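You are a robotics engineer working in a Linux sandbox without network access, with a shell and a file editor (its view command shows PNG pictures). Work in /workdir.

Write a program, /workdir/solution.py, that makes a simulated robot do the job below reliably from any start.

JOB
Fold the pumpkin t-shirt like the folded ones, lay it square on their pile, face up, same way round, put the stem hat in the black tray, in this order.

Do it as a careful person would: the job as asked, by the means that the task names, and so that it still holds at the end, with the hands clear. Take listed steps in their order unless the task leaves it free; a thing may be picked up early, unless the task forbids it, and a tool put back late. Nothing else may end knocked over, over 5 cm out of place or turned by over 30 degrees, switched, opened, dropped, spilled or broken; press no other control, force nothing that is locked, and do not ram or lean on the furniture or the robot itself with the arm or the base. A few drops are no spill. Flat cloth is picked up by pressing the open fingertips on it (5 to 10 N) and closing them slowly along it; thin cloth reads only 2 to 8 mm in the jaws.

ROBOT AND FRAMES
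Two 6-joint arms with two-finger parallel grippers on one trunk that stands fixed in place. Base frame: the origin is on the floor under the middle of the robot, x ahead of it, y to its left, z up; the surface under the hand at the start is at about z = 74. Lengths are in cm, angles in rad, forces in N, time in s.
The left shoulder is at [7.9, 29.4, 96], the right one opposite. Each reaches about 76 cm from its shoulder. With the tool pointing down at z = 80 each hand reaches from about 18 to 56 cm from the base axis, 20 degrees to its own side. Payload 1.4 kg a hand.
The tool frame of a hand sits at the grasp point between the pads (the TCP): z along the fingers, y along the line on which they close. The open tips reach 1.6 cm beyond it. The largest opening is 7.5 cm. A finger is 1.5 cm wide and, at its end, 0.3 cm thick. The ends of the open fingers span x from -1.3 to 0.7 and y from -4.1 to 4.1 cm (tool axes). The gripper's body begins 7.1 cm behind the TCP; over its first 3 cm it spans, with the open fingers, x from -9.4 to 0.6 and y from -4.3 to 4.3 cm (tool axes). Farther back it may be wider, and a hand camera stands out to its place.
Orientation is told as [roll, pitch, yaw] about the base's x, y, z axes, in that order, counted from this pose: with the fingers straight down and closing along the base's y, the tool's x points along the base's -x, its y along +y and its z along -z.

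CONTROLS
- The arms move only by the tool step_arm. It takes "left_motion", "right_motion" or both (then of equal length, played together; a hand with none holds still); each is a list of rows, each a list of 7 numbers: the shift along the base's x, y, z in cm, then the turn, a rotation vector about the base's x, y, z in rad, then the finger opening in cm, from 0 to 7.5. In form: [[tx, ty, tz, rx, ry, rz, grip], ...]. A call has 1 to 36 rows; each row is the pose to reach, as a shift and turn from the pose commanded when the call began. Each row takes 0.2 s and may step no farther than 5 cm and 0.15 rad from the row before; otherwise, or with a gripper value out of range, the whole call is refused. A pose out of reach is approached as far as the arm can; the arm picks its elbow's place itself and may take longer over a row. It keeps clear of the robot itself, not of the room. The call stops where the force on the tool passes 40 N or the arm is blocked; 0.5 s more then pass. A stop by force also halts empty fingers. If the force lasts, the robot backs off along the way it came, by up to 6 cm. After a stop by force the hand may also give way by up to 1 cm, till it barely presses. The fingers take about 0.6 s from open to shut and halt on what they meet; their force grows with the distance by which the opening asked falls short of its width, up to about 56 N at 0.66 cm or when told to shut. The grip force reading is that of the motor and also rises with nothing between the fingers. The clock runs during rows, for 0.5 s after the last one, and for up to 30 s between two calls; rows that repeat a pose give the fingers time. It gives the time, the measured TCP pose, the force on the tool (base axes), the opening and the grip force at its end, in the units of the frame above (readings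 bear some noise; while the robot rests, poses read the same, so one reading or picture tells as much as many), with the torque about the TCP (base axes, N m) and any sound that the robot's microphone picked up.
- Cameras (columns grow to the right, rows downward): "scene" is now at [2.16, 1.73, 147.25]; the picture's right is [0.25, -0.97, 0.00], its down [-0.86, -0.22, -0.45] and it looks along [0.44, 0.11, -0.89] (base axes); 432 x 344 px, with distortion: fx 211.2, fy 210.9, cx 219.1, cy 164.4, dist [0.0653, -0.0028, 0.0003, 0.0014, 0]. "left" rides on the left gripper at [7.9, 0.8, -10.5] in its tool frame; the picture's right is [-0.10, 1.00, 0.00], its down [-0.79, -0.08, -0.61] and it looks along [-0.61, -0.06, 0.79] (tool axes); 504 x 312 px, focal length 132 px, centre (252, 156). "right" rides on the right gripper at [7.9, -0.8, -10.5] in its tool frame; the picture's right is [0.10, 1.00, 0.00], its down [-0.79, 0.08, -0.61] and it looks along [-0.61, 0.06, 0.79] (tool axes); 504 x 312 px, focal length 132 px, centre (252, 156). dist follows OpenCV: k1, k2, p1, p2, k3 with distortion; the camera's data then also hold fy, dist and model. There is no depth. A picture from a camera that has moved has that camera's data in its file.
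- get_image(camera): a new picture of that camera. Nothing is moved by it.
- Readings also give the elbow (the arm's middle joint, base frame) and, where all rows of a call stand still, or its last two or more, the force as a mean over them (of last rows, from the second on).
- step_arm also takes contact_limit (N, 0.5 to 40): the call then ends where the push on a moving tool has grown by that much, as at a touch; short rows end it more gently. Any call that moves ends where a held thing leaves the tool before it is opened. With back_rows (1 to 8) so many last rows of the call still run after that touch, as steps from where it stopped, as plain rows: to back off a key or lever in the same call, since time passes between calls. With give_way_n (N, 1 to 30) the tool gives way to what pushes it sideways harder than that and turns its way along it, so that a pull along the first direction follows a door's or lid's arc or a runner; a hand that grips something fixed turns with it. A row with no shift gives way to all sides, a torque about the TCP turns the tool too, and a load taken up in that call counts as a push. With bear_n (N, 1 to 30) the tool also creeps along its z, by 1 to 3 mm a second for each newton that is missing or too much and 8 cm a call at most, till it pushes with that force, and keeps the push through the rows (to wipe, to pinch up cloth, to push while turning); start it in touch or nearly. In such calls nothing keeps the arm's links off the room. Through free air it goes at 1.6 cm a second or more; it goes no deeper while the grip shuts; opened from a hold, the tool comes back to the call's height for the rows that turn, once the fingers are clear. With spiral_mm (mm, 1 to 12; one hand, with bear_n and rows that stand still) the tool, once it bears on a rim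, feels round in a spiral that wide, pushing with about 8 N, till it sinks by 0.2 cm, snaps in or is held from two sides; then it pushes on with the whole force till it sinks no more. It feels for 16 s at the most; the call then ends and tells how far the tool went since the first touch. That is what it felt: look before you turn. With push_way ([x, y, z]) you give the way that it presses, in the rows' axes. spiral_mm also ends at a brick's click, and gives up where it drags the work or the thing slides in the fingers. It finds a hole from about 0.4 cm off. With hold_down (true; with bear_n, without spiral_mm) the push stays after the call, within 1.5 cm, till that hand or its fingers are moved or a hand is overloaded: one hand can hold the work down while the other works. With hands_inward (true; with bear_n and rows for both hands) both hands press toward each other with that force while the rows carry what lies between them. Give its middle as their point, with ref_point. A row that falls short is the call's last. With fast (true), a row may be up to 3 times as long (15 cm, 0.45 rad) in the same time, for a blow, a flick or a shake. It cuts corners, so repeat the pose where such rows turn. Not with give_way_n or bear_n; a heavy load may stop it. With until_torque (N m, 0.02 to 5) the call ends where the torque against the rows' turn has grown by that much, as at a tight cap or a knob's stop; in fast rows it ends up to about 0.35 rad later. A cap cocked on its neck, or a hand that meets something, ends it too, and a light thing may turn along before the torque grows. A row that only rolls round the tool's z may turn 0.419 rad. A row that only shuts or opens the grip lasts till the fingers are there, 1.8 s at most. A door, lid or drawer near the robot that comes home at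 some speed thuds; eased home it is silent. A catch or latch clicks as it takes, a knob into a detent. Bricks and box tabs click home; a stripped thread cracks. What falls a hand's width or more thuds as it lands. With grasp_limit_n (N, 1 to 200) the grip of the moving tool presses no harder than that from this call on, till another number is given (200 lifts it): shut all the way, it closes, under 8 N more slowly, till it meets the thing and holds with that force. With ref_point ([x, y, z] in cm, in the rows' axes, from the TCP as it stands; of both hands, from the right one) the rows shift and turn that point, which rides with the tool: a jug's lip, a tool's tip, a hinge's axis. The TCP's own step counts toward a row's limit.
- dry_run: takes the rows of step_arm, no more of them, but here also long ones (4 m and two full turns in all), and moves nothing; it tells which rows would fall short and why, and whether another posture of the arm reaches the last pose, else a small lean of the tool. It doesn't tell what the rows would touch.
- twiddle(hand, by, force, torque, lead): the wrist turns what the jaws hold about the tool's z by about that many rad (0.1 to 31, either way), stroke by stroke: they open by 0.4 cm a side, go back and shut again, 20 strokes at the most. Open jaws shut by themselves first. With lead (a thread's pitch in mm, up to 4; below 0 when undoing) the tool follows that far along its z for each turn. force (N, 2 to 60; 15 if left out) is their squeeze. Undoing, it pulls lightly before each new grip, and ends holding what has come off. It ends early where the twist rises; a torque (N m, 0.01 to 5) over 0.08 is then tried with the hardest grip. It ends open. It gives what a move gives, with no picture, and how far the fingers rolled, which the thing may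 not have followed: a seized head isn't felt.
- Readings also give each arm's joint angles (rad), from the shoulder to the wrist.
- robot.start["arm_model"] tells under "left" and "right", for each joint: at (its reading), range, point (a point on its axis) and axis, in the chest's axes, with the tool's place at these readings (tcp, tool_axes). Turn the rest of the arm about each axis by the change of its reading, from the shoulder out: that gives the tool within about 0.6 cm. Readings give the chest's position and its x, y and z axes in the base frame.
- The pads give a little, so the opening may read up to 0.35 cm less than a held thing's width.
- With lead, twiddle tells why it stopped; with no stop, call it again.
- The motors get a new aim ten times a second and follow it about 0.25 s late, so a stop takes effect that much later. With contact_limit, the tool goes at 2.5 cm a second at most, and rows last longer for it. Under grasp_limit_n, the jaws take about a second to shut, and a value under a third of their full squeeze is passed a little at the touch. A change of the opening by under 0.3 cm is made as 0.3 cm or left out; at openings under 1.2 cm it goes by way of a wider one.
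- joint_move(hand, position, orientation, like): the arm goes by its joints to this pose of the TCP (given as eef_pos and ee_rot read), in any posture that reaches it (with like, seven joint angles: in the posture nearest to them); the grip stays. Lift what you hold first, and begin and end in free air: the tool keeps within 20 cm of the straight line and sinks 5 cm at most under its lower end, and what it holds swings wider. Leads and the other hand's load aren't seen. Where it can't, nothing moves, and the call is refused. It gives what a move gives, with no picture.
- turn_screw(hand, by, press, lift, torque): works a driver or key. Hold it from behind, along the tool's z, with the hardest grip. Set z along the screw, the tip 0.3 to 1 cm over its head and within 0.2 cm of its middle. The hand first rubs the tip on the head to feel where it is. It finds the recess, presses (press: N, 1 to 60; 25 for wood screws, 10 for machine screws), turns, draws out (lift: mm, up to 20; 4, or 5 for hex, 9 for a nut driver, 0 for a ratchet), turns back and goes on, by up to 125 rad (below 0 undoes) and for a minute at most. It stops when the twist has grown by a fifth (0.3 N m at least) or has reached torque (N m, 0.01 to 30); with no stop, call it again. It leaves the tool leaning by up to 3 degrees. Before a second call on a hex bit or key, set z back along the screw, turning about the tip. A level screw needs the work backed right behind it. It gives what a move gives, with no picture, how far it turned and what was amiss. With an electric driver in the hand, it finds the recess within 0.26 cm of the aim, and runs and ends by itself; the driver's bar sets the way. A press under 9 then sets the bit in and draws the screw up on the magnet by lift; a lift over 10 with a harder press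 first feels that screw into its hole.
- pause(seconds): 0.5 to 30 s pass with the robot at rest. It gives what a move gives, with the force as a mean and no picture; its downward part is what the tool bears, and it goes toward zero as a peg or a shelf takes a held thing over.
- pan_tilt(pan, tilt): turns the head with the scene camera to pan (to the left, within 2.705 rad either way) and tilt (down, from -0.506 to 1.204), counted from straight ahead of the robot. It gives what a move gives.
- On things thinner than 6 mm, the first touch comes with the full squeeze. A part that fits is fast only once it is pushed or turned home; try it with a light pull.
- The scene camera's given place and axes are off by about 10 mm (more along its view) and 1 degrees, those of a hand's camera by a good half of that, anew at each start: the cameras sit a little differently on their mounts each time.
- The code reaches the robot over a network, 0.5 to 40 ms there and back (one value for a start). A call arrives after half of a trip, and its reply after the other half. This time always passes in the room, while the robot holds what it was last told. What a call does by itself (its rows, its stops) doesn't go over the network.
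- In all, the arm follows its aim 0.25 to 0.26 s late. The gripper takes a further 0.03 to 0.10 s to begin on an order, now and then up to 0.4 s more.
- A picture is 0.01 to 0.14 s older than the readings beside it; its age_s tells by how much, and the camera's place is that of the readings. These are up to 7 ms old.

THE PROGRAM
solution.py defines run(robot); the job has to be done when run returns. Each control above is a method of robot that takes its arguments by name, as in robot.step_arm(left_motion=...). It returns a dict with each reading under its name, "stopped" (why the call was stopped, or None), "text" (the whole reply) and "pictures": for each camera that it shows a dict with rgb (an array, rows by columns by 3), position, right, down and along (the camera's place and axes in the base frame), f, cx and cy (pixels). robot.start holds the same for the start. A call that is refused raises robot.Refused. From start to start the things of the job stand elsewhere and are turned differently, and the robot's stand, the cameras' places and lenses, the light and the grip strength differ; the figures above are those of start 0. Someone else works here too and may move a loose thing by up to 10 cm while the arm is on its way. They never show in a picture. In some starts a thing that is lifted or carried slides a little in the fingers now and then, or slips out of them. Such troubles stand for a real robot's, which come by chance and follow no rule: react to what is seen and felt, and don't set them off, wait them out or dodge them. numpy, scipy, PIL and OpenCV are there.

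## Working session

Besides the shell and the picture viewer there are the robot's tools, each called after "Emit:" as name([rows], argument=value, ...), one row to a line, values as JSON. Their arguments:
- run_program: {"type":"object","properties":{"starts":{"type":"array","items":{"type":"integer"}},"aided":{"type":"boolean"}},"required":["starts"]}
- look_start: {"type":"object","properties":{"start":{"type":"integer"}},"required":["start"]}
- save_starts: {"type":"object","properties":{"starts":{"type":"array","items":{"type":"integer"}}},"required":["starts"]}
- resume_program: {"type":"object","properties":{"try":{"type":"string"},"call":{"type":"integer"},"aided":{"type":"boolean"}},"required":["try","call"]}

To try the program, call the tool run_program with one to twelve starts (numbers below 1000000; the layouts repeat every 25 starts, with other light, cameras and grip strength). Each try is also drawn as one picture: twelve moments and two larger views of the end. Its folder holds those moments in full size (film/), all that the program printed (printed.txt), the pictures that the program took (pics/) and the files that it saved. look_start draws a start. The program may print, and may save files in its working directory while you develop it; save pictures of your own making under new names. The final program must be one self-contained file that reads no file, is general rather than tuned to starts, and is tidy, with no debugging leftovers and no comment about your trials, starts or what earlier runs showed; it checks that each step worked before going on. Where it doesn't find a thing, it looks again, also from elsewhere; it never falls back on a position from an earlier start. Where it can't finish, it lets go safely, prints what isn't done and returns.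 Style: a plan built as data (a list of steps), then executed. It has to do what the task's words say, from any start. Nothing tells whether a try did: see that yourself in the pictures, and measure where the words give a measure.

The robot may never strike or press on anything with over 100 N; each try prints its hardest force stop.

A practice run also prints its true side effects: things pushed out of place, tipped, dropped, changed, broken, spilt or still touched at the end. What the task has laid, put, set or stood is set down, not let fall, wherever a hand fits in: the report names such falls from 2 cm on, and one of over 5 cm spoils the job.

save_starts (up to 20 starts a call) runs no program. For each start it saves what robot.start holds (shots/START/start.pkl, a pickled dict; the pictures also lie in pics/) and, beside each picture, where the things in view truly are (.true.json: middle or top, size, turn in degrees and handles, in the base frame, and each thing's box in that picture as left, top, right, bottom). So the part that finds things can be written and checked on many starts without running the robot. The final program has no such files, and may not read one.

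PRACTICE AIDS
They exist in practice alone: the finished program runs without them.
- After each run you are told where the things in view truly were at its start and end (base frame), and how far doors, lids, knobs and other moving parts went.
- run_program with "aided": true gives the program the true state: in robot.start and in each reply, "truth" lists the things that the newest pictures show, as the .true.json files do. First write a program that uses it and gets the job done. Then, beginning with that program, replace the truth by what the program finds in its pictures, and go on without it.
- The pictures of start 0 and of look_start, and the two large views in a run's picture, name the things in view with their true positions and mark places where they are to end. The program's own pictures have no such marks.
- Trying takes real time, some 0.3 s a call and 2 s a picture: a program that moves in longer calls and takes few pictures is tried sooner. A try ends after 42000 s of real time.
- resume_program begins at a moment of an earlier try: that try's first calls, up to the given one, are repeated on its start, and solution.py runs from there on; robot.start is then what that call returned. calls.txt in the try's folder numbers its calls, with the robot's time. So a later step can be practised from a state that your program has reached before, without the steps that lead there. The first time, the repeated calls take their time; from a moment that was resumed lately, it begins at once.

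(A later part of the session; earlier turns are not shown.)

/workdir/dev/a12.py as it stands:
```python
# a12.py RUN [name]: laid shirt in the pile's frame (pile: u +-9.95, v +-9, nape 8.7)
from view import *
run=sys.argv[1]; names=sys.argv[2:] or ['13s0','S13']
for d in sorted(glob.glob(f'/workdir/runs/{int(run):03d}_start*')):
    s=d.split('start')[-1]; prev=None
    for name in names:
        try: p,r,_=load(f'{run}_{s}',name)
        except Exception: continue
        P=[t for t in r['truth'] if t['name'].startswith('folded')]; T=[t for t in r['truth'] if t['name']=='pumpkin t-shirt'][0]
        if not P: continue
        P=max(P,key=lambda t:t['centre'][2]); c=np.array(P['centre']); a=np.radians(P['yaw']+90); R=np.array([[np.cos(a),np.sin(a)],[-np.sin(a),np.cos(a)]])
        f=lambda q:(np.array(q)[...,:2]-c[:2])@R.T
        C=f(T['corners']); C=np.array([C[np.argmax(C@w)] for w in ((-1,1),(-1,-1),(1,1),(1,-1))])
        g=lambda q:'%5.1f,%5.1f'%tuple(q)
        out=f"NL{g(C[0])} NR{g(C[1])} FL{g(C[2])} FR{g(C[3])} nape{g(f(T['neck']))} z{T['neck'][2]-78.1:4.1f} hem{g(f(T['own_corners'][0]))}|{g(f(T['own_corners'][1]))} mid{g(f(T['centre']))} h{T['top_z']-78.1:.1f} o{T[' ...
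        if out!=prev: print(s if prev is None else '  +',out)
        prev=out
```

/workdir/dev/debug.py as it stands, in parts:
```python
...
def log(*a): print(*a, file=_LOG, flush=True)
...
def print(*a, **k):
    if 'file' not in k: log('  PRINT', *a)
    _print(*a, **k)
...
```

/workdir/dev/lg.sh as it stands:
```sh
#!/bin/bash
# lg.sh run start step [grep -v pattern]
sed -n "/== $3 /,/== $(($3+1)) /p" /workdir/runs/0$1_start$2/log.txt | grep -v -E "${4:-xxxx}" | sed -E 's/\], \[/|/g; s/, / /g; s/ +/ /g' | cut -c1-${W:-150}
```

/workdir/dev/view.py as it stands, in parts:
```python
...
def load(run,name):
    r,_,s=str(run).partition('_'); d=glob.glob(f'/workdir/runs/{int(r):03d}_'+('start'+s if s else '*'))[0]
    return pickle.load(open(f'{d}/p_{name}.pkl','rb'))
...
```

Emit:
run_program(starts=[37,38,39,40,41,42,43,44,45,46,47,48], aided=true)

```text
start 37: the program ran to its end; ended at 284 s after 230 calls; force stops 0; side effects: none; picture: runs/034_start37/film.png
truly, at the start (base frame, cm): pumpkin t-shirt middle [48.7, 15.5, 74.2], its own corners (two of the hem, then the upper outer ends) [[28.1, 0.6, 74.2], [28.3, 30.7, 74.2], [59.0, 38.4, 74.3], [58.6, -7.6, 74.3]], the middle of its top edge [66.7, 15.3, 74.2], 100% lying open; stem hat middle [63.0, -12.7, 76.3], turned 70.0 degrees; tray top [52.7, -26.5, 74.4], turned -90.0 degrees; folded pumpkin t-shirt middle [33.4, -18.1, 77.0], turned -92.0 degrees; folded pumpkin t-shirt middle [34.0, -18.8, 75.0], turned -95.0 degrees; black tray middle [52.7, -26.5, 74.9], turned -90.0 degrees; blue plug middle [45.2, 44.6, 74.7], turned 90.0 degrees; red plug middle [53.2, 44.3, 74.7], turned 90.0 degrees
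truly, at the end (base frame, cm): pumpkin t-shirt middle [31.7, -18.7, 79.4], its own corners (two of the hem, then the upper outer ends) [[39.7, -15.8, 79.8], [37.9, -26.0, 78.7], [34.9, -16.2, 79.7], [36.5, -20.5, 78.6]], the middle of its top edge [37.2, -18.8, 80.1], 27% lying open; stem hat middle [53.1, -26.0, 76.7], turned 87.0 degrees; tray top [52.7, -26.5, 74.4], turned -90.0 degrees; blue plug middle [45.2, 44.6, 74.7], turned 90.0 degrees; black plug middle [41.2, 65.3, 74.7], turned 90.0 degrees; folded pumpkin t-shirt middle [33.4, -18.2, 77.0], turned -92.0 degrees; yellow plug middle [49.2, 51.6, 74.7], turned 90.0 degrees; folded pumpkin t-shirt middle [34.0, -18.8, 75.0], turned -95.0 degrees; red plug middle [53.2, 44.3, 74.7], turned 90.0 degrees; black tray middle [52.7, -26.5, 74.9], turned -90.0 degrees
Trouble in 'take the folded shirt by its open end': the hem is not in the grip

start 38: the program ran to its end; ended at 253 s after 207 calls; force stops 0; side effects: none; picture: runs/034_start38/film.png
truly, at the start (base frame, cm): pumpkin t-shirt middle [44.7, 13.5, 74.2], its own corners (two of the hem, then the upper outer ends) [[24.2, -1.6, 74.2], [24.2, 28.6, 74.3], [54.8, 36.5, 74.3], [54.8, -9.5, 74.3]], the middle of its top edge [62.7, 13.5, 74.2], 100% lying open; stem hat middle [60.2, -8.5, 76.3], turned -95.0 degrees; tray top [52.7, -26.5, 74.4], turned -90.0 degrees; folded pumpkin t-shirt middle [33.5, -21.6, 77.0], turned -89.0 degrees; folded pumpkin t-shirt middle [34.2, -22.2, 75.0], turned -91.0 degrees; black tray middle [52.7, -26.5, 74.9], turned -90.0 degrees; blue plug middle [45.2, 44.6, 74.7], turned 90.0 degrees
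truly, at the end (base frame, cm): pumpkin t-shirt middle [31.9, -22.0, 79.2], its own corners (two of the hem, then the upper outer ends) [[38.7, -15.8, 78.6], [40.4, -28.1, 78.7], [34.5, -18.7, 79.1], [36.6, -24.7, 78.6]], the middle of its top edge [41.7, -22.4, 78.2], 29% lying open; stem hat middle [53.5, -25.9, 76.7], turned -83.0 degrees; tray top [52.7, -26.5, 74.4], turned -90.0 degrees; folded pumpkin t-shirt middle [33.5, -21.6, 77.0], turned -89.0 degrees; blue plug middle [45.2, 44.6, 74.7], turned 90.0 degrees; black plug middle [41.2, 65.3, 74.7], turned 90.0 degrees; folded pumpkin t-shirt middle [34.2, -22.2, 75.0], turned -91.0 degrees; yellow plug middle [49.2, 51.6, 74.7], turned 90.0 degrees; red plug middle [53.2, 44.3, 74.7], turned 90.0 degrees; black tray middle [52.7, -26.5, 74.9], turned -90.0 degrees
Trouble in 'take the folded shirt by its open end': the hem is not in the grip

start 39: the program ran to its end; ended at 271 s after 224 calls; force stops 0; side effects: none; picture: runs/034_start39/film.png
truly, at the start (base frame, cm): pumpkin t-shirt middle [42.8, 15.5, 74.2], its own corners (two of the hem, then the upper outer ends) [[22.5, 0.1, 74.2], [22.0, 30.2, 74.2], [52.5, 38.7, 74.3], [53.3, -7.3, 74.3]], the middle of its top edge [60.8, 15.8, 74.2], 100% lying open; stem hat middle [62.8, -7.1, 76.3], turned -70.0 degrees; tray top [52.7, -26.5, 74.4], turned -90.0 degrees; folded pumpkin t-shirt middle [33.3, -17.8, 77.0], turned -86.0 degrees; folded pumpkin t-shirt middle [34.0, -18.4, 75.0], turned -88.0 degrees; black tray middle [52.7, -26.5, 74.9], turned -90.0 degrees; blue plug middle [45.2, 44.6, 74.7], turned 90.0 degrees
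truly, at the end (base frame, cm): pumpkin t-shirt middle [31.5, -17.8, 79.3], its own corners (two of the hem, then the upper outer ends) [[37.7, -12.4, 78.6], [38.2, -21.4, 78.6], [34.6, -17.5, 79.0], [35.8, -21.4, 79.2]], the middle of its top edge [41.3, -19.3, 78.2], 27% lying open; stem hat middle [53.1, -26.1, 76.7], turned -69.0 degrees; tray top [52.7, -26.5, 74.4], turned -90.0 degrees; blue plug middle [45.2, 44.6, 74.7], turned 90.0 degrees; black plug middle [41.2, 65.3, 74.7], turned 90.0 degrees; folded pumpkin t-shirt middle [33.3, -17.8, 77.0], turned -86.0 degrees; yellow plug middle [49.2, 51.6, 74.7], turned 90.0 degrees; folded pumpkin t-shirt middle [34.0, -18.3, 75.0], turned -88.0 degrees; red plug middle [53.2, 44.3, 74.7], turned 90.0 degrees; black tray middle [52.7, -26.5, 74.9], turned -90.0 degrees
Trouble in 'take the folded shirt by its open end': the hem is not in the grip

start 40: the program ran to its end; ended at 229 s after 205 calls; force stops 0; side effects: none; picture: runs/034_start40/film.png
truly, at the start (base frame, cm): pumpkin t-shirt middle [51.7, 24.6, 74.2], its own corners (two of the hem, then the upper outer ends) [[30.8, 10.1, 74.2], [31.6, 40.2, 74.2], [62.4, 47.3, 74.3], [61.2, 1.3, 74.3]], the middle of its top edge [69.7, 24.1, 74.2], 100% lying open; stem hat middle [46.3, 4.6, 76.3], turned -59.0 degrees; tray top [57.7, -16.5, 74.4], turned -90.0 degrees; folded pumpkin t-shirt middle [37.5, -12.0, 77.0], turned -88.0 degrees; folded pumpkin t-shirt middle [38.2, -12.6, 75.0], turned -90.0 degrees; blue plug middle [50.2, 54.6, 74.7], turned 90.0 degrees; black tray middle [57.7, -16.5, 74.9], turned -90.0 degrees; red plug middle [58.2, 54.3, 74.7], turned 90.0 degrees
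truly, at the end (base frame, cm): pumpkin t-shirt middle [35.8, -11.0, 79.1], its own corners (two of the hem, then the upper outer ends) [[43.8, -5.2, 78.9], [42.7, -15.3, 79.2], [37.5, -7.1, 79.7], [39.8, -14.4, 78.7]], the middle of its top edge [45.6, -10.9, 78.2], 30% lying open; stem hat middle [57.5, -16.6, 76.7], turned -84.0 degrees; tray top [57.7, -16.5, 74.4], turned -90.0 degrees; blue plug middle [50.2, 54.6, 74.7], turned 90.0 degrees; yellow plug middle [54.2, 61.6, 74.7], turned 90.0 degrees; folded pumpkin t-shirt middle [39.0, -12.0, 77.0], turned -86.0 degrees; folded pumpkin t-shirt middle [38.2, -12.6, 75.0], turned -90.0 degrees; black plug middle [46.2, 75.3, 74.7], turned 90.0 degrees; red plug middle [58.2, 54.3, 74.7], turned 90.0 degrees
Trouble in 'take the folded shirt by its open end': the hem is not in the grip

start 41: the program ran to its end; ended at 274 s after 221 calls; force stops 0; side effects: none; picture: runs/034_start41/film.png
truly, at the start (base frame, cm): pumpkin t-shirt middle [41.2, 15.2, 74.2], its own corners (two of the hem, then the upper outer ends) [[21.0, -0.3, 74.2], [20.3, 29.8, 74.2], [50.8, 38.5, 74.3], [51.8, -7.6, 74.3]], the middle of its top edge [59.2, 15.6, 74.2], 100% lying open; stem hat middle [50.1, -15.4, 76.3], turned -65.0 degrees; tray top [47.7, -26.5, 74.4], turned -90.0 degrees; folded pumpkin t-shirt middle [28.5, -20.7, 77.0], turned -92.0 degrees; folded pumpkin t-shirt middle [29.1, -21.4, 75.0], turned -94.0 degrees; black tray middle [47.7, -26.5, 74.9], turned -90.0 degrees; blue plug middle [40.2, 44.6, 74.7], turned 90.0 degrees; red plug middle [48.2, 44.3, 74.7], turned 90.0 degrees
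truly, at the end (base frame, cm): pumpkin t-shirt middle [27.1, -21.0, 78.6], its own corners (two of the hem, then the upper outer ends) [[35.0, -15.8, 77.6], [33.7, -25.0, 76.7], [29.7, -18.6, 79.1], [31.0, -24.5, 78.7]], the middle of its top edge [36.0, -20.8, 76.7], 27% lying open; stem hat middle [48.5, -26.7, 76.7], turned -80.0 degrees; tray top [47.7, -26.5, 74.4], turned -90.0 degrees; blue plug middle [40.2, 44.6, 74.7], turned 90.0 degrees; yellow plug middle [44.2, 51.6, 74.7], turned 90.0 degrees; black plug middle [36.2, 65.3, 74.7], turned 90.0 degrees; red plug middle [48.2, 44.3, 74.7], turned 90.0 degrees; folded pumpkin t-shirt middle [23.8, -17.4, 77.0], turned -93.0 degrees; folded pumpkin t-shirt middle [24.8, -18.4, 75.0], turned -96.0 degrees; black tray middle [47.7, -26.5, 74.9], turned -90.0 degrees
Trouble in 'take the folded shirt by its open end': the hem is not in the grip

start 42: the program ran to its end; ended at 274 s after 226 calls; force stops 0; side effects: none; picture: runs/034_start42/film.png
truly, at the start (base frame, cm): pumpkin t-shirt middle [41.8, 14.7, 74.2], its own corners (two of the hem, then the upper outer ends) [[21.4, -0.5, 74.2], [21.2, 29.6, 74.2], [51.7, 37.8, 74.3], [52.0, -8.2, 74.3]], the middle of its top edge [59.8, 14.8, 74.2], 100% lying open; stem hat middle [61.0, -10.2, 76.3], turned -88.0 degrees; tray top [52.7, -26.5, 74.4], turned -90.0 degrees; folded pumpkin t-shirt middle [32.6, -22.1, 77.0], turned -88.0 degrees; folded pumpkin t-shirt middle [33.3, -22.8, 75.0], turned -90.0 degrees; blue plug middle [45.2, 44.6, 74.7], turned 90.0 degrees; black tray middle [52.7, -26.5, 74.9], turned -90.0 degrees; red plug middle [53.2, 44.3, 74.7], turned 90.0 degrees; yellow plug middle [49.2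, 51.6, 74.7], turned 90.0 degrees
truly, at the end (base frame, cm): pumpkin t-shirt middle [31.6, -22.5, 79.2], its own corners (two of the hem, then the upper outer ends) [[39.8, -17.1, 78.8], [39.3, -26.5, 78.7], [33.2, -19.4, 79.6], [35.9, -25.6, 78.7]], the middle of its top edge [40.8, -21.1, 79.3], 27% lying open; stem hat middle [53.0, -26.1, 76.7], turned -55.0 degrees; tray top [52.7, -26.5, 74.4], turned -90.0 degrees; folded pumpkin t-shirt middle [32.5, -22.2, 77.0], turned -88.0 degrees; folded pumpkin t-shirt middle [33.2, -22.8, 75.0], turned -90.0 degrees; blue plug middle [45.2, 44.6, 74.7], turned 90.0 degrees; black plug middle [41.2, 65.3, 74.7], turned 90.0 degrees; yellow plug middle [49.2, 51.6, 74.7], turned 90.0 degrees; red plug middle [53.2, 44.3, 74.7], turned 90.0 degrees; black tray middle [52.7, -26.5, 74.9], turned -90.0 degrees; black lead middle [40.5, 79.6, 74.6]
Trouble in 'take the folded shirt by its open end': the hem is not in the grip

start 43: the program ran to its end; ended at 255 s after 219 calls; force stops 0; side effects: none; picture: runs/034_start43/film.png
truly, at the start (base frame, cm): pumpkin t-shirt middle [39.6, 24.9, 74.2], its own corners (two of the hem, then the upper outer ends) [[19.8, 8.9, 74.2], [18.4, 39.0, 74.3], [48.6, 48.4, 74.3], [50.7, 2.4, 74.3]], the middle of its top edge [57.6, 25.7, 74.2], 100% lying open; stem hat middle [53.9, -2.2, 76.3], turned 62.0 degrees; tray top [47.7, -16.5, 74.4], turned -90.0 degrees; folded pumpkin t-shirt middle [28.5, -11.6, 77.0], turned -89.0 degrees; folded pumpkin t-shirt middle [29.2, -12.2, 75.0], turned -91.0 degrees; black tray middle [47.7, -16.5, 74.9], turned -90.0 degrees; blue plug middle [40.2, 54.6, 74.7], turned 90.0 degrees; red plug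 middle [48.2, 54.3, 74.7], turned 90.0 degrees
truly, at the end (base frame, cm): pumpkin t-shirt middle [27.7, -11.2, 79.1], its own corners (two of the hem, then the upper outer ends) [[35.6, -4.4, 78.7], [35.7, -15.3, 78.9], [29.0, -7.2, 79.1], [31.4, -13.4, 78.6]], the middle of its top edge [37.4, -11.4, 78.4], 29% lying open; stem hat middle [48.5, -16.5, 76.7], turned 56.0 degrees; tray top [47.7, -16.5, 74.4], turned -90.0 degrees; blue plug middle [40.2, 54.6, 74.7], turned 90.0 degrees; yellow plug middle [44.2, 61.6, 74.7], turned 90.0 degrees; red plug middle [48.2, 54.3, 74.7], turned 90.0 degrees; black plug middle [36.2, 75.3, 74.7], turned 90.0 degrees; folded pumpkin t-shirt middle [28.5, -11.6, 77.0], turned -89.0 degrees; folded pumpkin t-shirt middle [29.2, -12.2, 75.0], turned -91.0 degrees; red tie bar middle [55.7, -58.8, 75.2], turned 0.0 degrees; black tray middle [47.7, -16.5, 74.9], turned -90.0 degrees; blue eye lever middle [56.5, -63.5, 75.3], turned 0.0 degrees
Trouble in 'take the folded shirt by its open end': the hem is not in the grip

start 44: the program ran to its end; ended at 288 s after 236 calls; force stops 0; side effects: none; picture: runs/034_start44/film.png
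truly, at the start (base frame, cm): pumpkin t-shirt middle [45.6, 24.6, 74.2], its own corners (two of the hem, then the upper outer ends) [[25.5, 9.0, 74.2], [24.7, 39.1, 74.3], [55.1, 47.9, 74.3], [56.3, 1.9, 74.3]], the middle of its top edge [63.6, 25.1, 74.2], 100% lying open; stem hat middle [64.1, -3.9, 76.3], turned -107.0 degrees; tray top [52.7, -16.5, 74.4], turned -90.0 degrees; folded pumpkin t-shirt middle [33.7, -10.6, 77.0], turned -92.0 degrees; folded pumpkin t-shirt middle [34.3, -11.2, 75.0], turned -94.0 degrees; red tie bar middle [60.7, -58.8, 75.2], turned 0.0 degrees; blue plug middle [45.2, 54.6, 74.7], turned 90.0 degrees; black tray middle [52.7, -16.5, 74.9], turned -90.0 degrees
truly, at the end (base frame, cm): pumpkin t-shirt middle [33.5, -11.3, 79.2], its own corners (two of the hem, then the upper outer ends) [[41.6, -7.0, 79.6], [41.6, -17.7, 78.8], [36.2, -9.2, 79.2], [36.6, -13.7, 78.6]], the middle of its top edge [42.4, -9.1, 78.8], 28% lying open; stem hat middle [53.2, -16.3, 76.7], turned -97.0 degrees; tray top [52.7, -16.5, 74.4], turned -90.0 degrees; blue plug middle [45.2, 54.6, 74.7], turned 90.0 degrees; yellow plug middle [49.2, 61.6, 74.7], turned 90.0 degrees; red plug middle [53.2, 54.3, 74.7], turned 90.0 degrees; folded pumpkin t-shirt middle [33.7, -10.6, 77.0], turned -92.0 degrees; folded pumpkin t-shirt middle [34.3, -11.2, 75.0], turned -94.0 degrees
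Trouble in 'take the folded shirt by its open end': the hem is not in the grip

start 45: the program ran to its end; ended at 254 s after 209 calls; force stops 0; side effects: none; picture: runs/034_start45/film.png
truly, at the start (base frame, cm): pumpkin t-shirt middle [47.5, 9.4, 74.2], its own corners (two of the hem, then the upper outer ends) [[26.6, -5.1, 74.2], [27.4, 25.0, 74.2], [58.2, 32.1, 74.3], [57.0, -13.9, 74.3]], the middle of its top edge [65.5, 8.9, 74.2], 100% lying open; stem hat middle [55.5, -21.1, 76.3], turned 158.0 degrees; tray top [52.7, -31.5, 74.4], turned -90.0 degrees; folded pumpkin t-shirt middle [33.3, -25.8, 77.0], turned -93.0 degrees; folded pumpkin t-shirt middle [33.8, -26.5, 75.0], turned -95.0 degrees; black tray middle [52.7, -31.5, 74.9], turned -90.0 degrees; blue plug middle [45.2, 39.6, 74.7], turned 90.0 degrees
truly, at the end (base frame, cm): pumpkin t-shirt middle [32.6, -26.7, 79.4], its own corners (two of the hem, then the upper outer ends) [[40.7, -21.2, 78.8], [39.7, -30.7, 78.9], [34.6, -23.2, 80.2], [36.7, -29.2, 78.8]], the middle of its top edge [42.0, -26.8, 78.5], 28% lying open; stem hat middle [52.7, -30.7, 76.7], turned 139.0 degrees; tray top [52.7, -31.5, 74.4], turned -90.0 degrees; folded pumpkin t-shirt middle [33.2, -25.8, 77.0], turned -93.0 degrees; folded pumpkin t-shirt middle [33.8, -26.5, 75.0], turned -95.0 degrees; black plug middle [41.2, 60.3, 74.7], turned 90.0 degrees; blue plug middle [45.2, 39.6, 74.7], turned 90.0 degrees; yellow plug middle [49.2, 46.6, 74.7], turned 90.0 degrees; black lead middle [40.5, 74.6, 74.6]; black tray middle [52.7, -31.5, 74.9], turned -90.0 degrees; red plug middle [53.2, 39.3, 74.7], turned 90.0 degrees
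Trouble in 'take the folded shirt by its open end': the hem is not in the grip

start 46: the program ran to its end; ended at 257 s after 218 calls; force stops 0; side effects: none; picture: runs/034_start46/film.png
truly, at the start (base frame, cm): pumpkin t-shirt middle [44.0, 20.6, 74.2], its own corners (two of the hem, then the upper outer ends) [[23.4, 5.7, 74.2], [23.6, 35.8, 74.3], [54.2, 43.5, 74.3], [53.9, -2.5, 74.3]], the middle of its top edge [62.0, 20.5, 74.2], 100% lying open; stem hat middle [45.8, -11.9, 76.3], turned -90.0 degrees; tray top [47.7, -21.5, 74.4], turned -90.0 degrees; folded pumpkin t-shirt middle [27.6, -12.3, 77.0], turned -88.0 degrees; folded pumpkin t-shirt middle [28.3, -12.9, 75.0], turned -91.0 degrees; black tray middle [47.7, -21.5, 74.9], turned -90.0 degrees
truly, at the end (base frame, cm): pumpkin t-shirt middle [28.9, -13.4, 79.2], its own corners (two of the hem, then the upper outer ends) [[37.8, -9.3, 79.1], [38.5, -18.8, 76.9], [31.7, -10.5, 80.1], [33.1, -14.4, 78.6]], the middle of its top edge [36.5, -10.2, 79.4], 29% lying open; stem hat middle [47.9, -21.4, 76.7], turned -99.0 degrees; tray top [47.7, -21.5, 74.4], turned -90.0 degrees; blue plug middle [40.2, 49.6, 74.7], turned 90.0 degrees; yellow plug middle [44.2, 56.6, 74.7], turned 90.0 degrees; red plug middle [48.2, 49.3, 74.7], turned 90.0 degrees; folded pumpkin t-shirt middle [27.5, -12.3, 77.0], turned -88.0 degrees; folded pumpkin t-shirt middle [28.3, -12.9, 75.0], turned -91.0 degrees; black tray middle [47.7, -21.5, 74.9], turned -90.0 degrees; red tie bar middle [55.7, -63.8, 75.2], turned 0.0 degrees; black lead middle [35.5, 84.6, 74.6]
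Trouble in 'take the folded shirt by its open end': the hem is not in the grip

start 47: the program ran to its end; ended at 253 s after 213 calls; force stops 0; side effects: none; picture: runs/034_start47/film.png
truly, at the start (base frame, cm): pumpkin t-shirt middle [43.1, 15.5, 74.2], its own corners (two of the hem, then the upper outer ends) [[22.2, 1.0, 74.2], [23.0, 31.1, 74.3], [53.8, 38.2, 74.3], [52.6, -7.8, 74.3]], the middle of its top edge [61.1, 15.0, 74.2], 100% lying open; stem hat middle [49.2, -14.5, 76.3], turned 102.0 degrees; tray top [47.7, -26.5, 74.4], turned -90.0 degrees; folded pumpkin t-shirt middle [28.4, -20.5, 77.0], turned -88.0 degrees; folded pumpkin t-shirt middle [29.0, -21.1, 75.0], turned -91.0 degrees; black tray middle [47.7, -26.5, 74.9], turned -90.0 degrees
truly, at the end (base frame, cm): pumpkin t-shirt middle [27.7, -20.6, 79.3], its own corners (two of the hem, then the upper outer ends) [[35.6, -16.2, 80.2], [35.2, -26.8, 78.7], [30.2, -17.2, 79.4], [31.4, -23.3, 79.2]], the middle of its top edge [36.9, -20.6, 79.5], 27% lying open; stem hat middle [48.4, -26.4, 76.7], turned 85.0 degrees; tray top [47.7, -26.5, 74.4], turned -90.0 degrees; blue plug middle [40.2, 44.6, 74.7], turned 90.0 degrees; black plug middle [36.2, 65.3, 74.7], turned 90.0 degrees; yellow plug middle [44.2, 51.6, 74.7], turned 90.0 degrees; folded pumpkin t-shirt middle [28.3, -20.5, 77.0], turned -88.0 degrees; folded pumpkin t-shirt middle [29.0, -21.1, 75.0], turned -91.0 degrees; red plug middle [48.2, 44.3, 74.7], turned 90.0 degrees; black tray middle [47.7, -26.5, 74.9], turned -90.0 degrees; black lead middle [35.5, 79.6, 74.6]
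Trouble in 'take the folded shirt by its open end': the hem is not in the grip

start 48: the program ran to its end; ended at 272 s after 219 calls; force stops 0; side effects: none; picture: runs/034_start48/film.png
truly, at the start (base frame, cm): pumpkin t-shirt middle [38.2, 19.3, 74.2], its own corners (two of the hem, then the upper outer ends) [[17.3, 4.7, 74.2], [18.1, 34.8, 74.3], [48.8, 42.1, 74.3], [47.7, -4.0, 74.3]], the middle of its top edge [56.2, 18.9, 74.2], 100% lying open; stem hat middle [63.3, -1.7, 76.3], turned -142.0 degrees; tray top [47.7, -21.5, 74.4], turned -90.0 degrees; folded pumpkin t-shirt middle [28.2, -15.2, 77.0], turned -91.0 degrees; folded pumpkin t-shirt middle [28.7, -15.9, 75.0], turned -94.0 degrees; black tray middle [47.7, -21.5, 74.9], turned -90.0 degrees; blue plug middle [40.2, 49.6, 74.7], turned 90.0 degrees
truly, at the end (base frame, cm): pumpkin t-shirt middle [26.3, -15.3, 79.0], its own corners (two of the hem, then the upper outer ends) [[34.1, -9.1, 78.5], [33.4, -19.9, 77.7], [29.5, -11.9, 79.0], [30.2, -18.8, 78.8]], the middle of its top edge [35.3, -16.1, 76.2], 28% lying open; stem hat middle [48.6, -20.4, 76.7], turned -129.0 degrees; tray top [47.7, -21.5, 74.4], turned -90.0 degrees; blue plug middle [40.2, 49.6, 74.7], turned 90.0 degrees; yellow plug middle [44.2, 56.6, 74.7], turned 90.0 degrees; red plug middle [48.2, 49.3, 74.7], turned 90.0 degrees; folded pumpkin t-shirt middle [23.7, -12.5, 77.0], turned -96.0 degrees; folded pumpkin t-shirt middle [25.0, -13.8, 75.0], turned -98.0 degrees; black tray middle [47.7, -21.5, 74.9], turned -90.0 degrees; red tie bar middle [55.7, -63.8, 75.2], turned 0.0 degrees
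Trouble in 'take the folded shirt by its open end': the hem is not in the grip
```

```bash
cd /workdir/dev; python3 - <<'E'
from view import *
import re
for s in (40,41,48):
    txt=open(f'/workdir/runs/034_start{s}/log.txt').read(); last=None
    for n in re.findall(r'pic (\w+)',txt):
        r=load(f'34_{s}',n)[1]; P=sorted([t for t in r['truth'] if t['name'].startswith('folded')],key=lambda t:-t['centre'][2])
        c=[(t['centre'],t['yaw']) for t in P][:1]
        if c and c!=last: print(s,n,c); last=c
E
for s in 41 48; do W=200 ./lg.sh 34 $s 12 "rise|park"; W=200 ./lg.sh 34 $s 13 "rise"; done | cut -c1-175
```

```text
40 0s0 [([37.5, -12.0, 77.0], -88.0)]
40 12l1 [([39.1, -11.9, 77.0], -86.0)]
40 14r3 [([39.0, -12.0, 77.0], -86.0)]
41 0s0 [([28.5, -20.7, 77.0], -92.0)]
41 13s1 [([23.8, -17.4, 77.0], -93.0)]
48 0s0 [([28.2, -15.2, 77.0], -91.0)]
48 13s1 [([23.7, -12.5, 77.0], -96.0)]
== 12 lay it on the pile (call 173) bias [-0.2 -2.3]
174 [199] carry l[42.3 13.1 95.5][6 -33 -90] F[0 0 -1] o0.86/46 r[43.1 3.1 95.7][-6 -33 96] F[0 0 -2] o0.83/48 
175 [203] carry l[18.7 -19.5 95.9][4 -33 -93] F[0 -3 1] o0.86/46 r[18.4 -29.2 96.2][-9 -22 89] F[-1 0 0] o0.83/47 
176 pic 12l0 [[19.7 -17.6 98.1|18.3 -27.6 99.4|20.4 -20.4 93.9|19.5 -26.0 96.3]] [17.7 -22.6 94.9] 100.2
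177 pic 12r0 [[19.7 -17.6 98.1|18.3 -27.6 99.4|20.4 -20.4 93.9|19.5 -26.0 96.3]] [17.7 -22.6 94.9] 100.2
178 [206] carry l[29.8 -19.8 86. ][-4 -34 -88] F[-2 2 0] o0.86/47 r[29.3 -29.6 83.8][5 -33 88] F[-2 2 0] o0.83/48 
179 [208] carry l[33. -19.9 81.9][-8 -34 -86] F[-2 1 0] o0.86/46 r[32.9 -29.4 80.9][9 -33 86] F[-1 1 0] o0.83/47 
180 pic 12l1 [[34.0 -18.1 84.2|33.7 -28.8 84.3|33.6 -20.9 79.7|34.1 -26.6 81.2]] [31.7 -23.2 81.1] 84.8
181 [211] release l[42.2 -17.1 85.9][11 -32 -96] F[1 -2 0] o4.22/0 r[41.9 -31.7 85.3][-10 -32 95] F[-1 1 -1] o4.22/0 
182 pic 12l2 [[39.9 -18.3 77.3|38.9 -27.3 76.7|35.0 -20.7 79.4|36.2 -26.8 78.7]] [41.4 -23.0 76.3] 81.3
183 [212] let_fall l[39.3 -10.9 88.9][11 -32 -96] F[2 -2 0] o4.22/0 r[39.2 -37.5 88.5][-10 -31 91] F[1 1 1] o4.22/0 
 > after: True shirt [26.57 15.88] 2.4 box [42.98 9.35] 3.0 [21.65 18.82 1. ]
== 13 set it square on the pile (call 183) bias [-0.2 -2.3]
== 13 set it square on the pile (call 183) bias [-0.2 -2.3]
184 [218] park l[24.2 49.7 97.2][0 -17 45] F[2 1 0] o3.94/0 r[24.1 -44.6 97.2][-3 -16 -29] F[0 1 0] o3.9/0 
185 pic 13s0 [[39.9 -18.3 77.3|38.9 -27.3 76.7|35.0 -20.7 79.4|36.2 -26.8 78.7]] [41.4 -23.0 76.3] 81.3
 > match_face shift [ 5.02 -1.91] turn -1.0 q0.96
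186 [223] come l[30.9 -19.7 87.8][0 -34 -90] F[-2 3 0] o2.14/0 r[30.8 -30.3 87.5][-1 -32 90] F[1 2 1] o2.11/0 
187 [224] drag l[31. -19.9 83.3][0 -33 -90] F[0 0 1] o2.14/0 r[30. -30.4 83.1][0 -32 89] F[1 0 1] o2.11/0 
188 [227] press l[30.9 -20. 81. ][0 -34 -90] F[0 0 0] o1.98/0 r[30. -30.5 80.8][0 -32 90] F[0 0 1] o2.11/0 
189 [229] press l[31.1 -20.4 80.1][1 -34 -91] F[0 1 3] o1.98/0 r[30. -30.4 78.5][0 -33 90] F[1 -1 -1] o1.82/0 
190 [232] press r[30.2 -30.4 77.7][-1 -33 90] F[0 -2 4] o2.11/0 
191 [235] drag l[27.4 -18.8 80.1][5 -37 -92] F[2 -2 5] o1.98/0 r[26.2 -28.7 77.1][-5 -31 93] F[2 -4 3] o1.76/1 
192 [237] drag l[25.2 -18. 80.1][5 -38 -92] F[3 0 5] o1.95/0 r[23.9 -27.9 76.6][-3 -32 92] F[2 -3 3] o2.05/0 
193 [238] drag l[25.2 -17.8 80.2][6 -38 -92] F[3 -2 3] o1.95/0 r[23.9 -27.9 76.6][-3 -32 92] F[-1 -4 5] o2.05/0 
194 [239] drag l[25.1 -17.8 80.2][6 -39 -92] F[2 -2 4] o1.95/0 r[24. -27.9 76.5][-1 -32 91] F[-2 -5 6] o2.05/0 
195 [241] lift l[25. -17.6 83.4][1 -33 -90] F[-1 2 0] o1.98/0 r[23.6 -28.1 80.3][1 -33 90] F[1 0 -1] o2.05/0 
196 [242] drag l[25.1 -15.9 87.3][0 -33 -89] F[0 -2 -1] o1.98/0 r[23.7 -30.1 84.7][1 -33 90] F[0 0 -1] o2.05/0 
198 [249] park l[24. 49.8 97. ][0 -16 45] F[0 0 -1] o4.06/0 r[23.9 -44.8 97.9][-3 -15 -29] F[-1 0 1] o3.87/0 
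199 pic 13s1 [[35.0 -15.8 77.6|33.7 -25.0 76.7|29.7 -18.6 79.1|31.0 -24.5 78.7]] [36.0 -20.8 76.7] 81.1
 > match_face shift [-0.77 0.16] turn -1.0 q0.97
 > square: True
 > after: True shirt [26.57 15.88] 2.4 box [42.98 9.35] 3.0 [21.65 18.82 1. ]
== 14 put the hat in the tray (call 199) bias [-0.2 -2.3]
== 12 lay it on the pile (call 173) bias [-1.7 -0.2]
174 [200] carry l[44.8 20.4 95.5][5 -34 -87] F[-1 -2 -2] o0.83/28 r[44.8 9.8 95.8][-7 -40 101] F[-1 0 -2] o0.83/34 
175 [204] carry l[18.1 -11.7 96.5][4 -35 -92] F[1 -4 0] o0.83/28 r[18.7 -21.7 96.1][-5 -34 94] F[0 0 0] o0.83/35 
176 pic 12l0 [[18.2 -9.6 98.9|18.0 -21.6 99.8|18.6 -13.5 95.6|19.0 -20.1 96.6]] [17.1 -16.2 95.1] 100.5
177 pic 12r0 [[18.2 -9.7 98.9|18.0 -21.6 99.8|18.6 -13.5 95.6|19.0 -20.1 96.6]] [17.0 -16.2 95.1] 100.5
178 [207] carry l[29.1 -11.5 84.7][-5 -35 -88] F[0 -2 0] o0.83/28 r[29.1 -21.7 83.9][5 -34 88] F[-1 1 0] o0.83/34 
179 [208] carry l[32.5 -11.7 81.5][-8 -35 -86] F[-1 0 0] o0.83/28 r[32.7 -21.8 80.8][9 -34 85] F[-1 2 0] o0.83/34 
180 pic 12l1 [[33.0 -9.7 84.1|32.8 -21.5 84.6|32.8 -13.6 80.7|33.2 -20.1 81.4]] [31.0 -16.2 80.5] 85.3
181 [212] release l[42. -9.1 85.7][12 -32 -96] F[3 -3 0] o4.24/0 r[41.8 -24.6 85.2][-11 -32 96] F[-1 1 0] o4.21/0 
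182 pic 12l2 [[38.7 -10.3 77.7|39.5 -20.3 77.0|34.7 -13.3 79.2|36.3 -19.8 78.7]] [40.5 -16.7 75.3] 81.6
183 [213] let_fall l[39. -2.8 88.8][11 -32 -96] F[2 -2 0] o4.24/0 r[38.8 -30.6 88.3][-11 -32 96] F[0 0 -1] o4.21/0 
 > after: True shirt [28.49 19.13] -2.3 box [42.98 14.29] 6.0 [21.74 18.66 1. ]
== 13 set it square on the pile (call 183) bias [-1.7 -0.2]
== 13 set it square on the pile (call 183) bias [-1.7 -0.2]
184 [218] park l[23.7 49.7 97.4][-1 -16 45] F[1 2 0] o3.95/0 r[23.9 -45. 97.2][-3 -16 -29] F[0 0 0] o3.93/0 
185 pic 13s0 [[38.8 -10.3 77.7|39.5 -20.3 77.0|34.6 -13.3 79.2|36.3 -19.8 78.7]] [40.5 -16.7 75.3] 81.6
 > match_face shift [ 5.39 -1.36] turn 6.0 q0.97
186 [224] come l[29.7 -12.9 87.6][0 -33 -87] F[-1 2 0] o2.13/0 r[31.6 -23.9 87.3][-1 -33 93] F[0 0 1] o2.13/0 
187 [224] drag l[30.5 -13.1 83.4][0 -33 -87] F[0 1 0] o2.13/0 r[31.3 -23.9 83.2][-1 -33 93] F[1 0 1] o2.13/0 
188 [227] press l[30.5 -13.2 81.1][1 -33 -88] F[-1 1 0] o1.85/0 r[31.2 -24. 80.7][0 -32 93] F[-1 -1 0] o2.13/0 
189 [230] press l[30.8 -13.7 80.3][1 -35 -88] F[0 1 2] o1.85/0 r[31.3 -23.9 78.8][-1 -33 93] F[-1 -1 4] o1.82/1 
190 [232] press l[30.9 -13.8 80. ][1 -35 -88] F[0 1 4] o1.85/0 
191 [234] drag l[27.4 -12.6 80. ][6 -38 -94] F[2 -1 6] o2.05/0 r[27.5 -22.3 78.8][-8 -32 92] F[2 -4 6] o2.03/0 
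192 [236] drag l[25. -11.8 80.1][6 -38 -95] F[3 -1 4] o2.0/0 r[24.6 -21.7 78.7][-7 -33 91] F[3 -3 3] o2.03/0 
193 [237] drag l[25. -11.7 80.1][7 -39 -95] F[2 -2 3] o2.0/0 r[24.5 -21.7 78.7][-7 -33 91] F[2 -1 4] o2.03/0 
194 [239] lift l[24.4 -11.1 82.4][0 -32 -92] F[-1 0 0] o2.03/0 r[24.2 -22.5 81.9][0 -33 87] F[1 1 -2] o2.05/0 
195 [240] drag l[24.4 -9.1 86.6][0 -32 -92] F[0 -1 -1] o2.03/0 r[23.9 -24.8 86.1][1 -33 87] F[-1 0 -1] o2.05/0 
196 [245] park l[23.3 50. 96.6][0 -16 45] F[0 0 0] o3.82/0 r[23.8 -45.2 97.3][-3 -15 -29] F[0 1 -1] o3.85/0 
197 pic 13s1 [[34.1 -9.1 78.5|33.4 -19.9 77.7|29.5 -11.9 79.0|30.2 -18.8 78.8]] [35.3 -16.1 76.2] 81.7
 > match_face shift [-0.57 0.41] turn -4.0 q0.98
 > square: True
 > after: True shirt [28.49 19.13] -2.3 box [42.98 14.29] 6.0 [21.74 18.66 1. ]
== 14 put the hat in the tray (call 197) bias [-1.7 -0.2]
```

```bash
cd /workdir/dev; python3 a12.py 34; python3 a24.py 34 | cut -c1-120; grep -h "> centre" ../runs/034_*/log.txt | tr -d '\n'; K=11 python3 fin.py 4 34/37-48 S13
```

```text
37 NL -3.1,  9.3 NR -5.2, -7.5 FL 10.2,  8.6 FR 11.6, -8.4 nape  8.4, -0.7 z 2.0 hem 10.6,  2.4|  8.6, -7.5 mid  2.8, -0.2 h5.1 o0.26
  + NL -8.4,  8.5 NR -8.4, -9.4 FL  6.5,  7.5 FR  4.7,-10.5 nape  3.8, -0.5 z 2.0 hem  6.2,  2.6|  4.8, -7.6 mid -1.7, -0.6 h5.1 o0.27
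38 NL -9.7,  7.7 NR -7.4, -9.4 FL  7.4,  9.3 FR 10.2, -7.3 nape  9.5,  0.1 z 0.1 hem  6.2,  5.9|  8.0, -5.1 mid -0.3,  0.2 h3.7 o0.29
  + NL-10.4,  7.8 NR -9.4, -9.5 FL  6.4,  8.9 FR  7.8, -8.7 nape  8.2, -0.9 z 0.1 hem  5.3,  5.7|  6.8, -6.6 mid -1.6, -0.4 h3.6 o0.29
39 NL -5.4,  8.5 NR -6.5, -8.8 FL 10.0,  7.4 FR 11.9, -8.1 nape  7.8, -3.1 z 3.1 hem  8.5,  4.7|  8.9, -3.8 mid  2.3, -0.4 h5.1 o0.25
  + NL -9.7,  9.1 NR-10.7, -8.2 FL  6.5,  7.8 FR  6.9, -8.6 nape  7.9, -2.1 z 0.1 hem  4.8,  5.1|  4.6, -3.9 mid -1.8,  0.1 h5.2 o0.27
40 NL-10.8, 10.6 NR-12.3, -7.8 FL  6.7,  9.2 FR  4.5, -7.9 nape  6.6,  0.6 z 0.1 hem  5.1,  6.5|  3.4, -3.5 mid -3.2,  1.1 h3.2 o0.29
41 NL -3.4,  6.2 NR -3.9,-11.6 FL 12.6,  6.1 FR 12.3,-10.5 nape 13.0, -1.8 z-1.8 hem 11.3,  2.8| 10.6, -6.2 mid  4.0, -2.6 h3.2 o0.27
  + NL -4.1,  5.4 NR -4.3,-12.2 FL 11.4,  6.0 FR 11.4,-12.1 nape 12.4, -2.8 z-1.4 hem 11.1,  2.2| 10.3, -7.1 mid  3.5, -3.4 h3.0 o0.27
42 NL -7.9,  8.4 NR -7.2, -9.3 FL  8.1,  9.9 FR  9.6, -7.1 nape  9.2,  1.5 z 1.7 hem  7.9,  5.2|  7.9, -3.8 mid  0.2, -0.1 h3.5 o0.28
  + NL -8.3,  8.5 NR -8.7, -9.2 FL  7.2,  9.6 FR  6.9, -8.8 nape  8.3,  0.8 z 1.2 hem  7.5,  4.8|  6.6, -4.5 mid -0.9, -0.3 h3.3 o0.27
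43 NL -6.7,  9.0 NR -5.7, -9.5 FL 10.5,  9.6 FR 10.6, -7.9 nape 11.6, -0.4 z 0.1 hem  9.2,  6.6|  9.3, -3.5 mid  1.8,  0.5 h3.5 o0.29
  + NL -9.5,  8.9 NR -8.0, -9.6 FL  7.4,  9.7 FR  8.5, -8.4 nape  8.9,  0.0 z 0.3 hem  7.2,  7.1|  7.1, -3.8 mid -0.8,  0.4 h3.3 o0.29
44 NL -4.6,  8.7 NR -5.9,-10.5 FL 10.0,  8.7 FR 10.2, -7.9 nape  7.8,  1.6 z 3.5 hem  9.3,  3.4|  9.6, -5.9 mid  1.6, -0.5 h4.5 o0.27
  + NL -7.2,  8.5 NR -7.7,-10.7 FL  7.6,  9.3 FR  8.7, -8.8 nape  8.6,  1.8 z 0.7 hem  7.8,  3.9|  8.1, -6.8 mid -0.2, -0.7 h3.2 o0.28
45 NL -6.1,  7.2 NR -7.0,-10.5 FL  9.3,  7.8 FR  9.1, -9.3 nape 10.0, -2.0 z 0.3 hem  7.8,  4.6|  7.6, -4.6 mid  0.7, -1.4 h3.5 o0.26
  + NL -7.7,  7.2 NR -8.1, -9.9 FL  7.2,  9.3 FR  8.1, -9.4 nape  8.8, -0.5 z 0.4 hem  7.2,  5.0|  6.7, -4.6 mid -0.6, -0.9 h3.5 o0.28
46 NL -3.2,  6.5 NR -1.6,-12.0 FL 11.2,  8.4 FR 14.0, -7.5 nape 12.7,  0.6 z-0.7 hem 12.3,  1.7| 12.3, -5.7 mid  4.8, -1.5 h3.8 o0.26
  + NL -6.2,  6.6 NR -5.1,-11.6 FL  5.9, 10.5 FR 11.0, -9.4 nape  9.1,  1.8 z 1.3 hem 10.4,  2.6| 10.8, -6.9 mid  1.4, -1.1 h4.4 o0.29
47 NL -6.4,  8.1 NR -6.1, -9.7 FL  9.8,  7.7 FR  9.5, -9.6 nape  9.8, -0.6 z 2.6 hem  8.7,  3.8|  8.8, -6.3 mid  1.3, -0.5 h5.1 o0.26
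  + NL -7.9,  8.9 NR -8.8, -8.8 FL  8.6,  7.9 FR  7.0,-10.2 nape  8.6, -0.4 z 1.4 hem  7.4,  4.0|  6.7, -6.5 mid -0.6, -0.1 h4.6 o0.27
48 NL -3.5,  6.1 NR -3.9,-11.8 FL 11.3,  7.8 FR 13.2, -8.6 nape 12.3, -1.3 z-2.8 hem 10.5,  5.1| 11.4, -4.9 mid  3.9, -1.8 h3.5 o0.27
  + NL -4.4,  5.9 NR -5.7,-11.7 FL 11.5,  6.6 FR 11.6,-10.3 nape 11.9, -2.4 z-1.9 hem 10.0,  4.5| 10.4, -6.3 mid  2.9, -2.5 h3.6 o0.28
34 37 y14 hem0 [-4.3  5.7]  -1.0  -0.6   0.7   1.3   1.4 end R,L [1.7 1. ] aside [5.8, -6.4] sight v [1.3, 0.9, 0.3, -0.
34 38 y13 hem0 [-5.2  6.7]  -1.9  -1.6  -0.8  -1.0  -1.0 end R,L [-0.6 -1.3] aside [5.9, -5.9] sight v [0.9, 0.3, 0.2, -
34 39 y15 hem0 [-4.9  5. ]   0.3   0.4  -1.2  -1.0  -0.8 end R,L [-0.8 -0.7] aside [6.2, -6.0] sight v [-1.6, -1.5, 0.2,
34 40 y25 hem0 [-5.3  4.7]  -1.7  -1.1  -0.8  -0.2  -0.3 end R,L [-1.   0.4] aside [6.2, -6.2] sight v [0.3, 2.2, -0.1, 
34 41 y16 hem0 [-7.1  5.2]   1.3   1.1   0.5  -0.0   0.3 end R,L [ 0.7 -0.1] aside [5.8, -6.0] sight v [-0.8, -3.3, 0.6,
34 42 y15 hem0 [-6.7  5.2]   0.9   1.0   0.6  -0.2  -0.1 end R,L [ 0.1 -0.3] aside [5.8, -5.4] sight v [-0.7, -2.5, 0.1,
34 43 y26 hem0 [-7.3  5.6]  -0.9  -0.3   0.2  -0.0   0.6 end R,L [0.7 0.6] aside [6.8, -7.4] sight v [1.0, 0.6, -0.2, -0
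34 44 y26 hem0 [-5.6  6.9]  -0.0   0.9   0.7  -0.1  -0.5 end R,L [-0.6 -0.4] aside [6.6, -5.5] sight v [-0.2, -3.2, -0.2
34 45 y9 hem0 [-5.3  5.1]  -0.2   0.0  -0.1  -0.4  -0.2 end R,L [-0.  -0.3] aside [6.0, -6.3] sight v [-0.1, -0.3, 0.4, 
34 46 y20 hem0 [-5.3  7. ]  -0.5   0.6   3.0   2.5   2.7 end R,L [3.5 1.9] aside [6.8, -6.7] sight v [1.9, 0.1, -0.3, -0
34 47 y15 hem0 [-5.4  5.6]  -1.4  -1.6  -1.1   0.1   0.9 end R,L [1.5 0.2] aside [6.0, -7.5] sight v [0.4, 1.4, 1.0, -0.
34 48 y18 hem0 [-5.6  5.3]   0.0  -0.0  -0.6  -0.6  -0.3 end R,L [-0.2 -0.5] aside [6.5, -6.5] sight v [-0.8, -1.5, 0.1,
[17.68 -0.43 -0.09  0.1   0.04  0.23  0.41  0.05 -0.05] [5.12 0.95 0.93 1.11 0.94 0.99 1.26 0.81 0.3 ]
corr with y [ 0.02334812 -0.18295613] 0.1205034524363587 with aside [-1.18218118  0.17061287] -0.35609880465192884
  > centre -0.15  > centre -0.21  > centre 0.46  > centre 1.5  > centre -1.11  > centre -0.41  > centre 0.48  > centre -1.09  > centre -0.2  > centre -0.49  > centre 0.19  > centre -0.04
```

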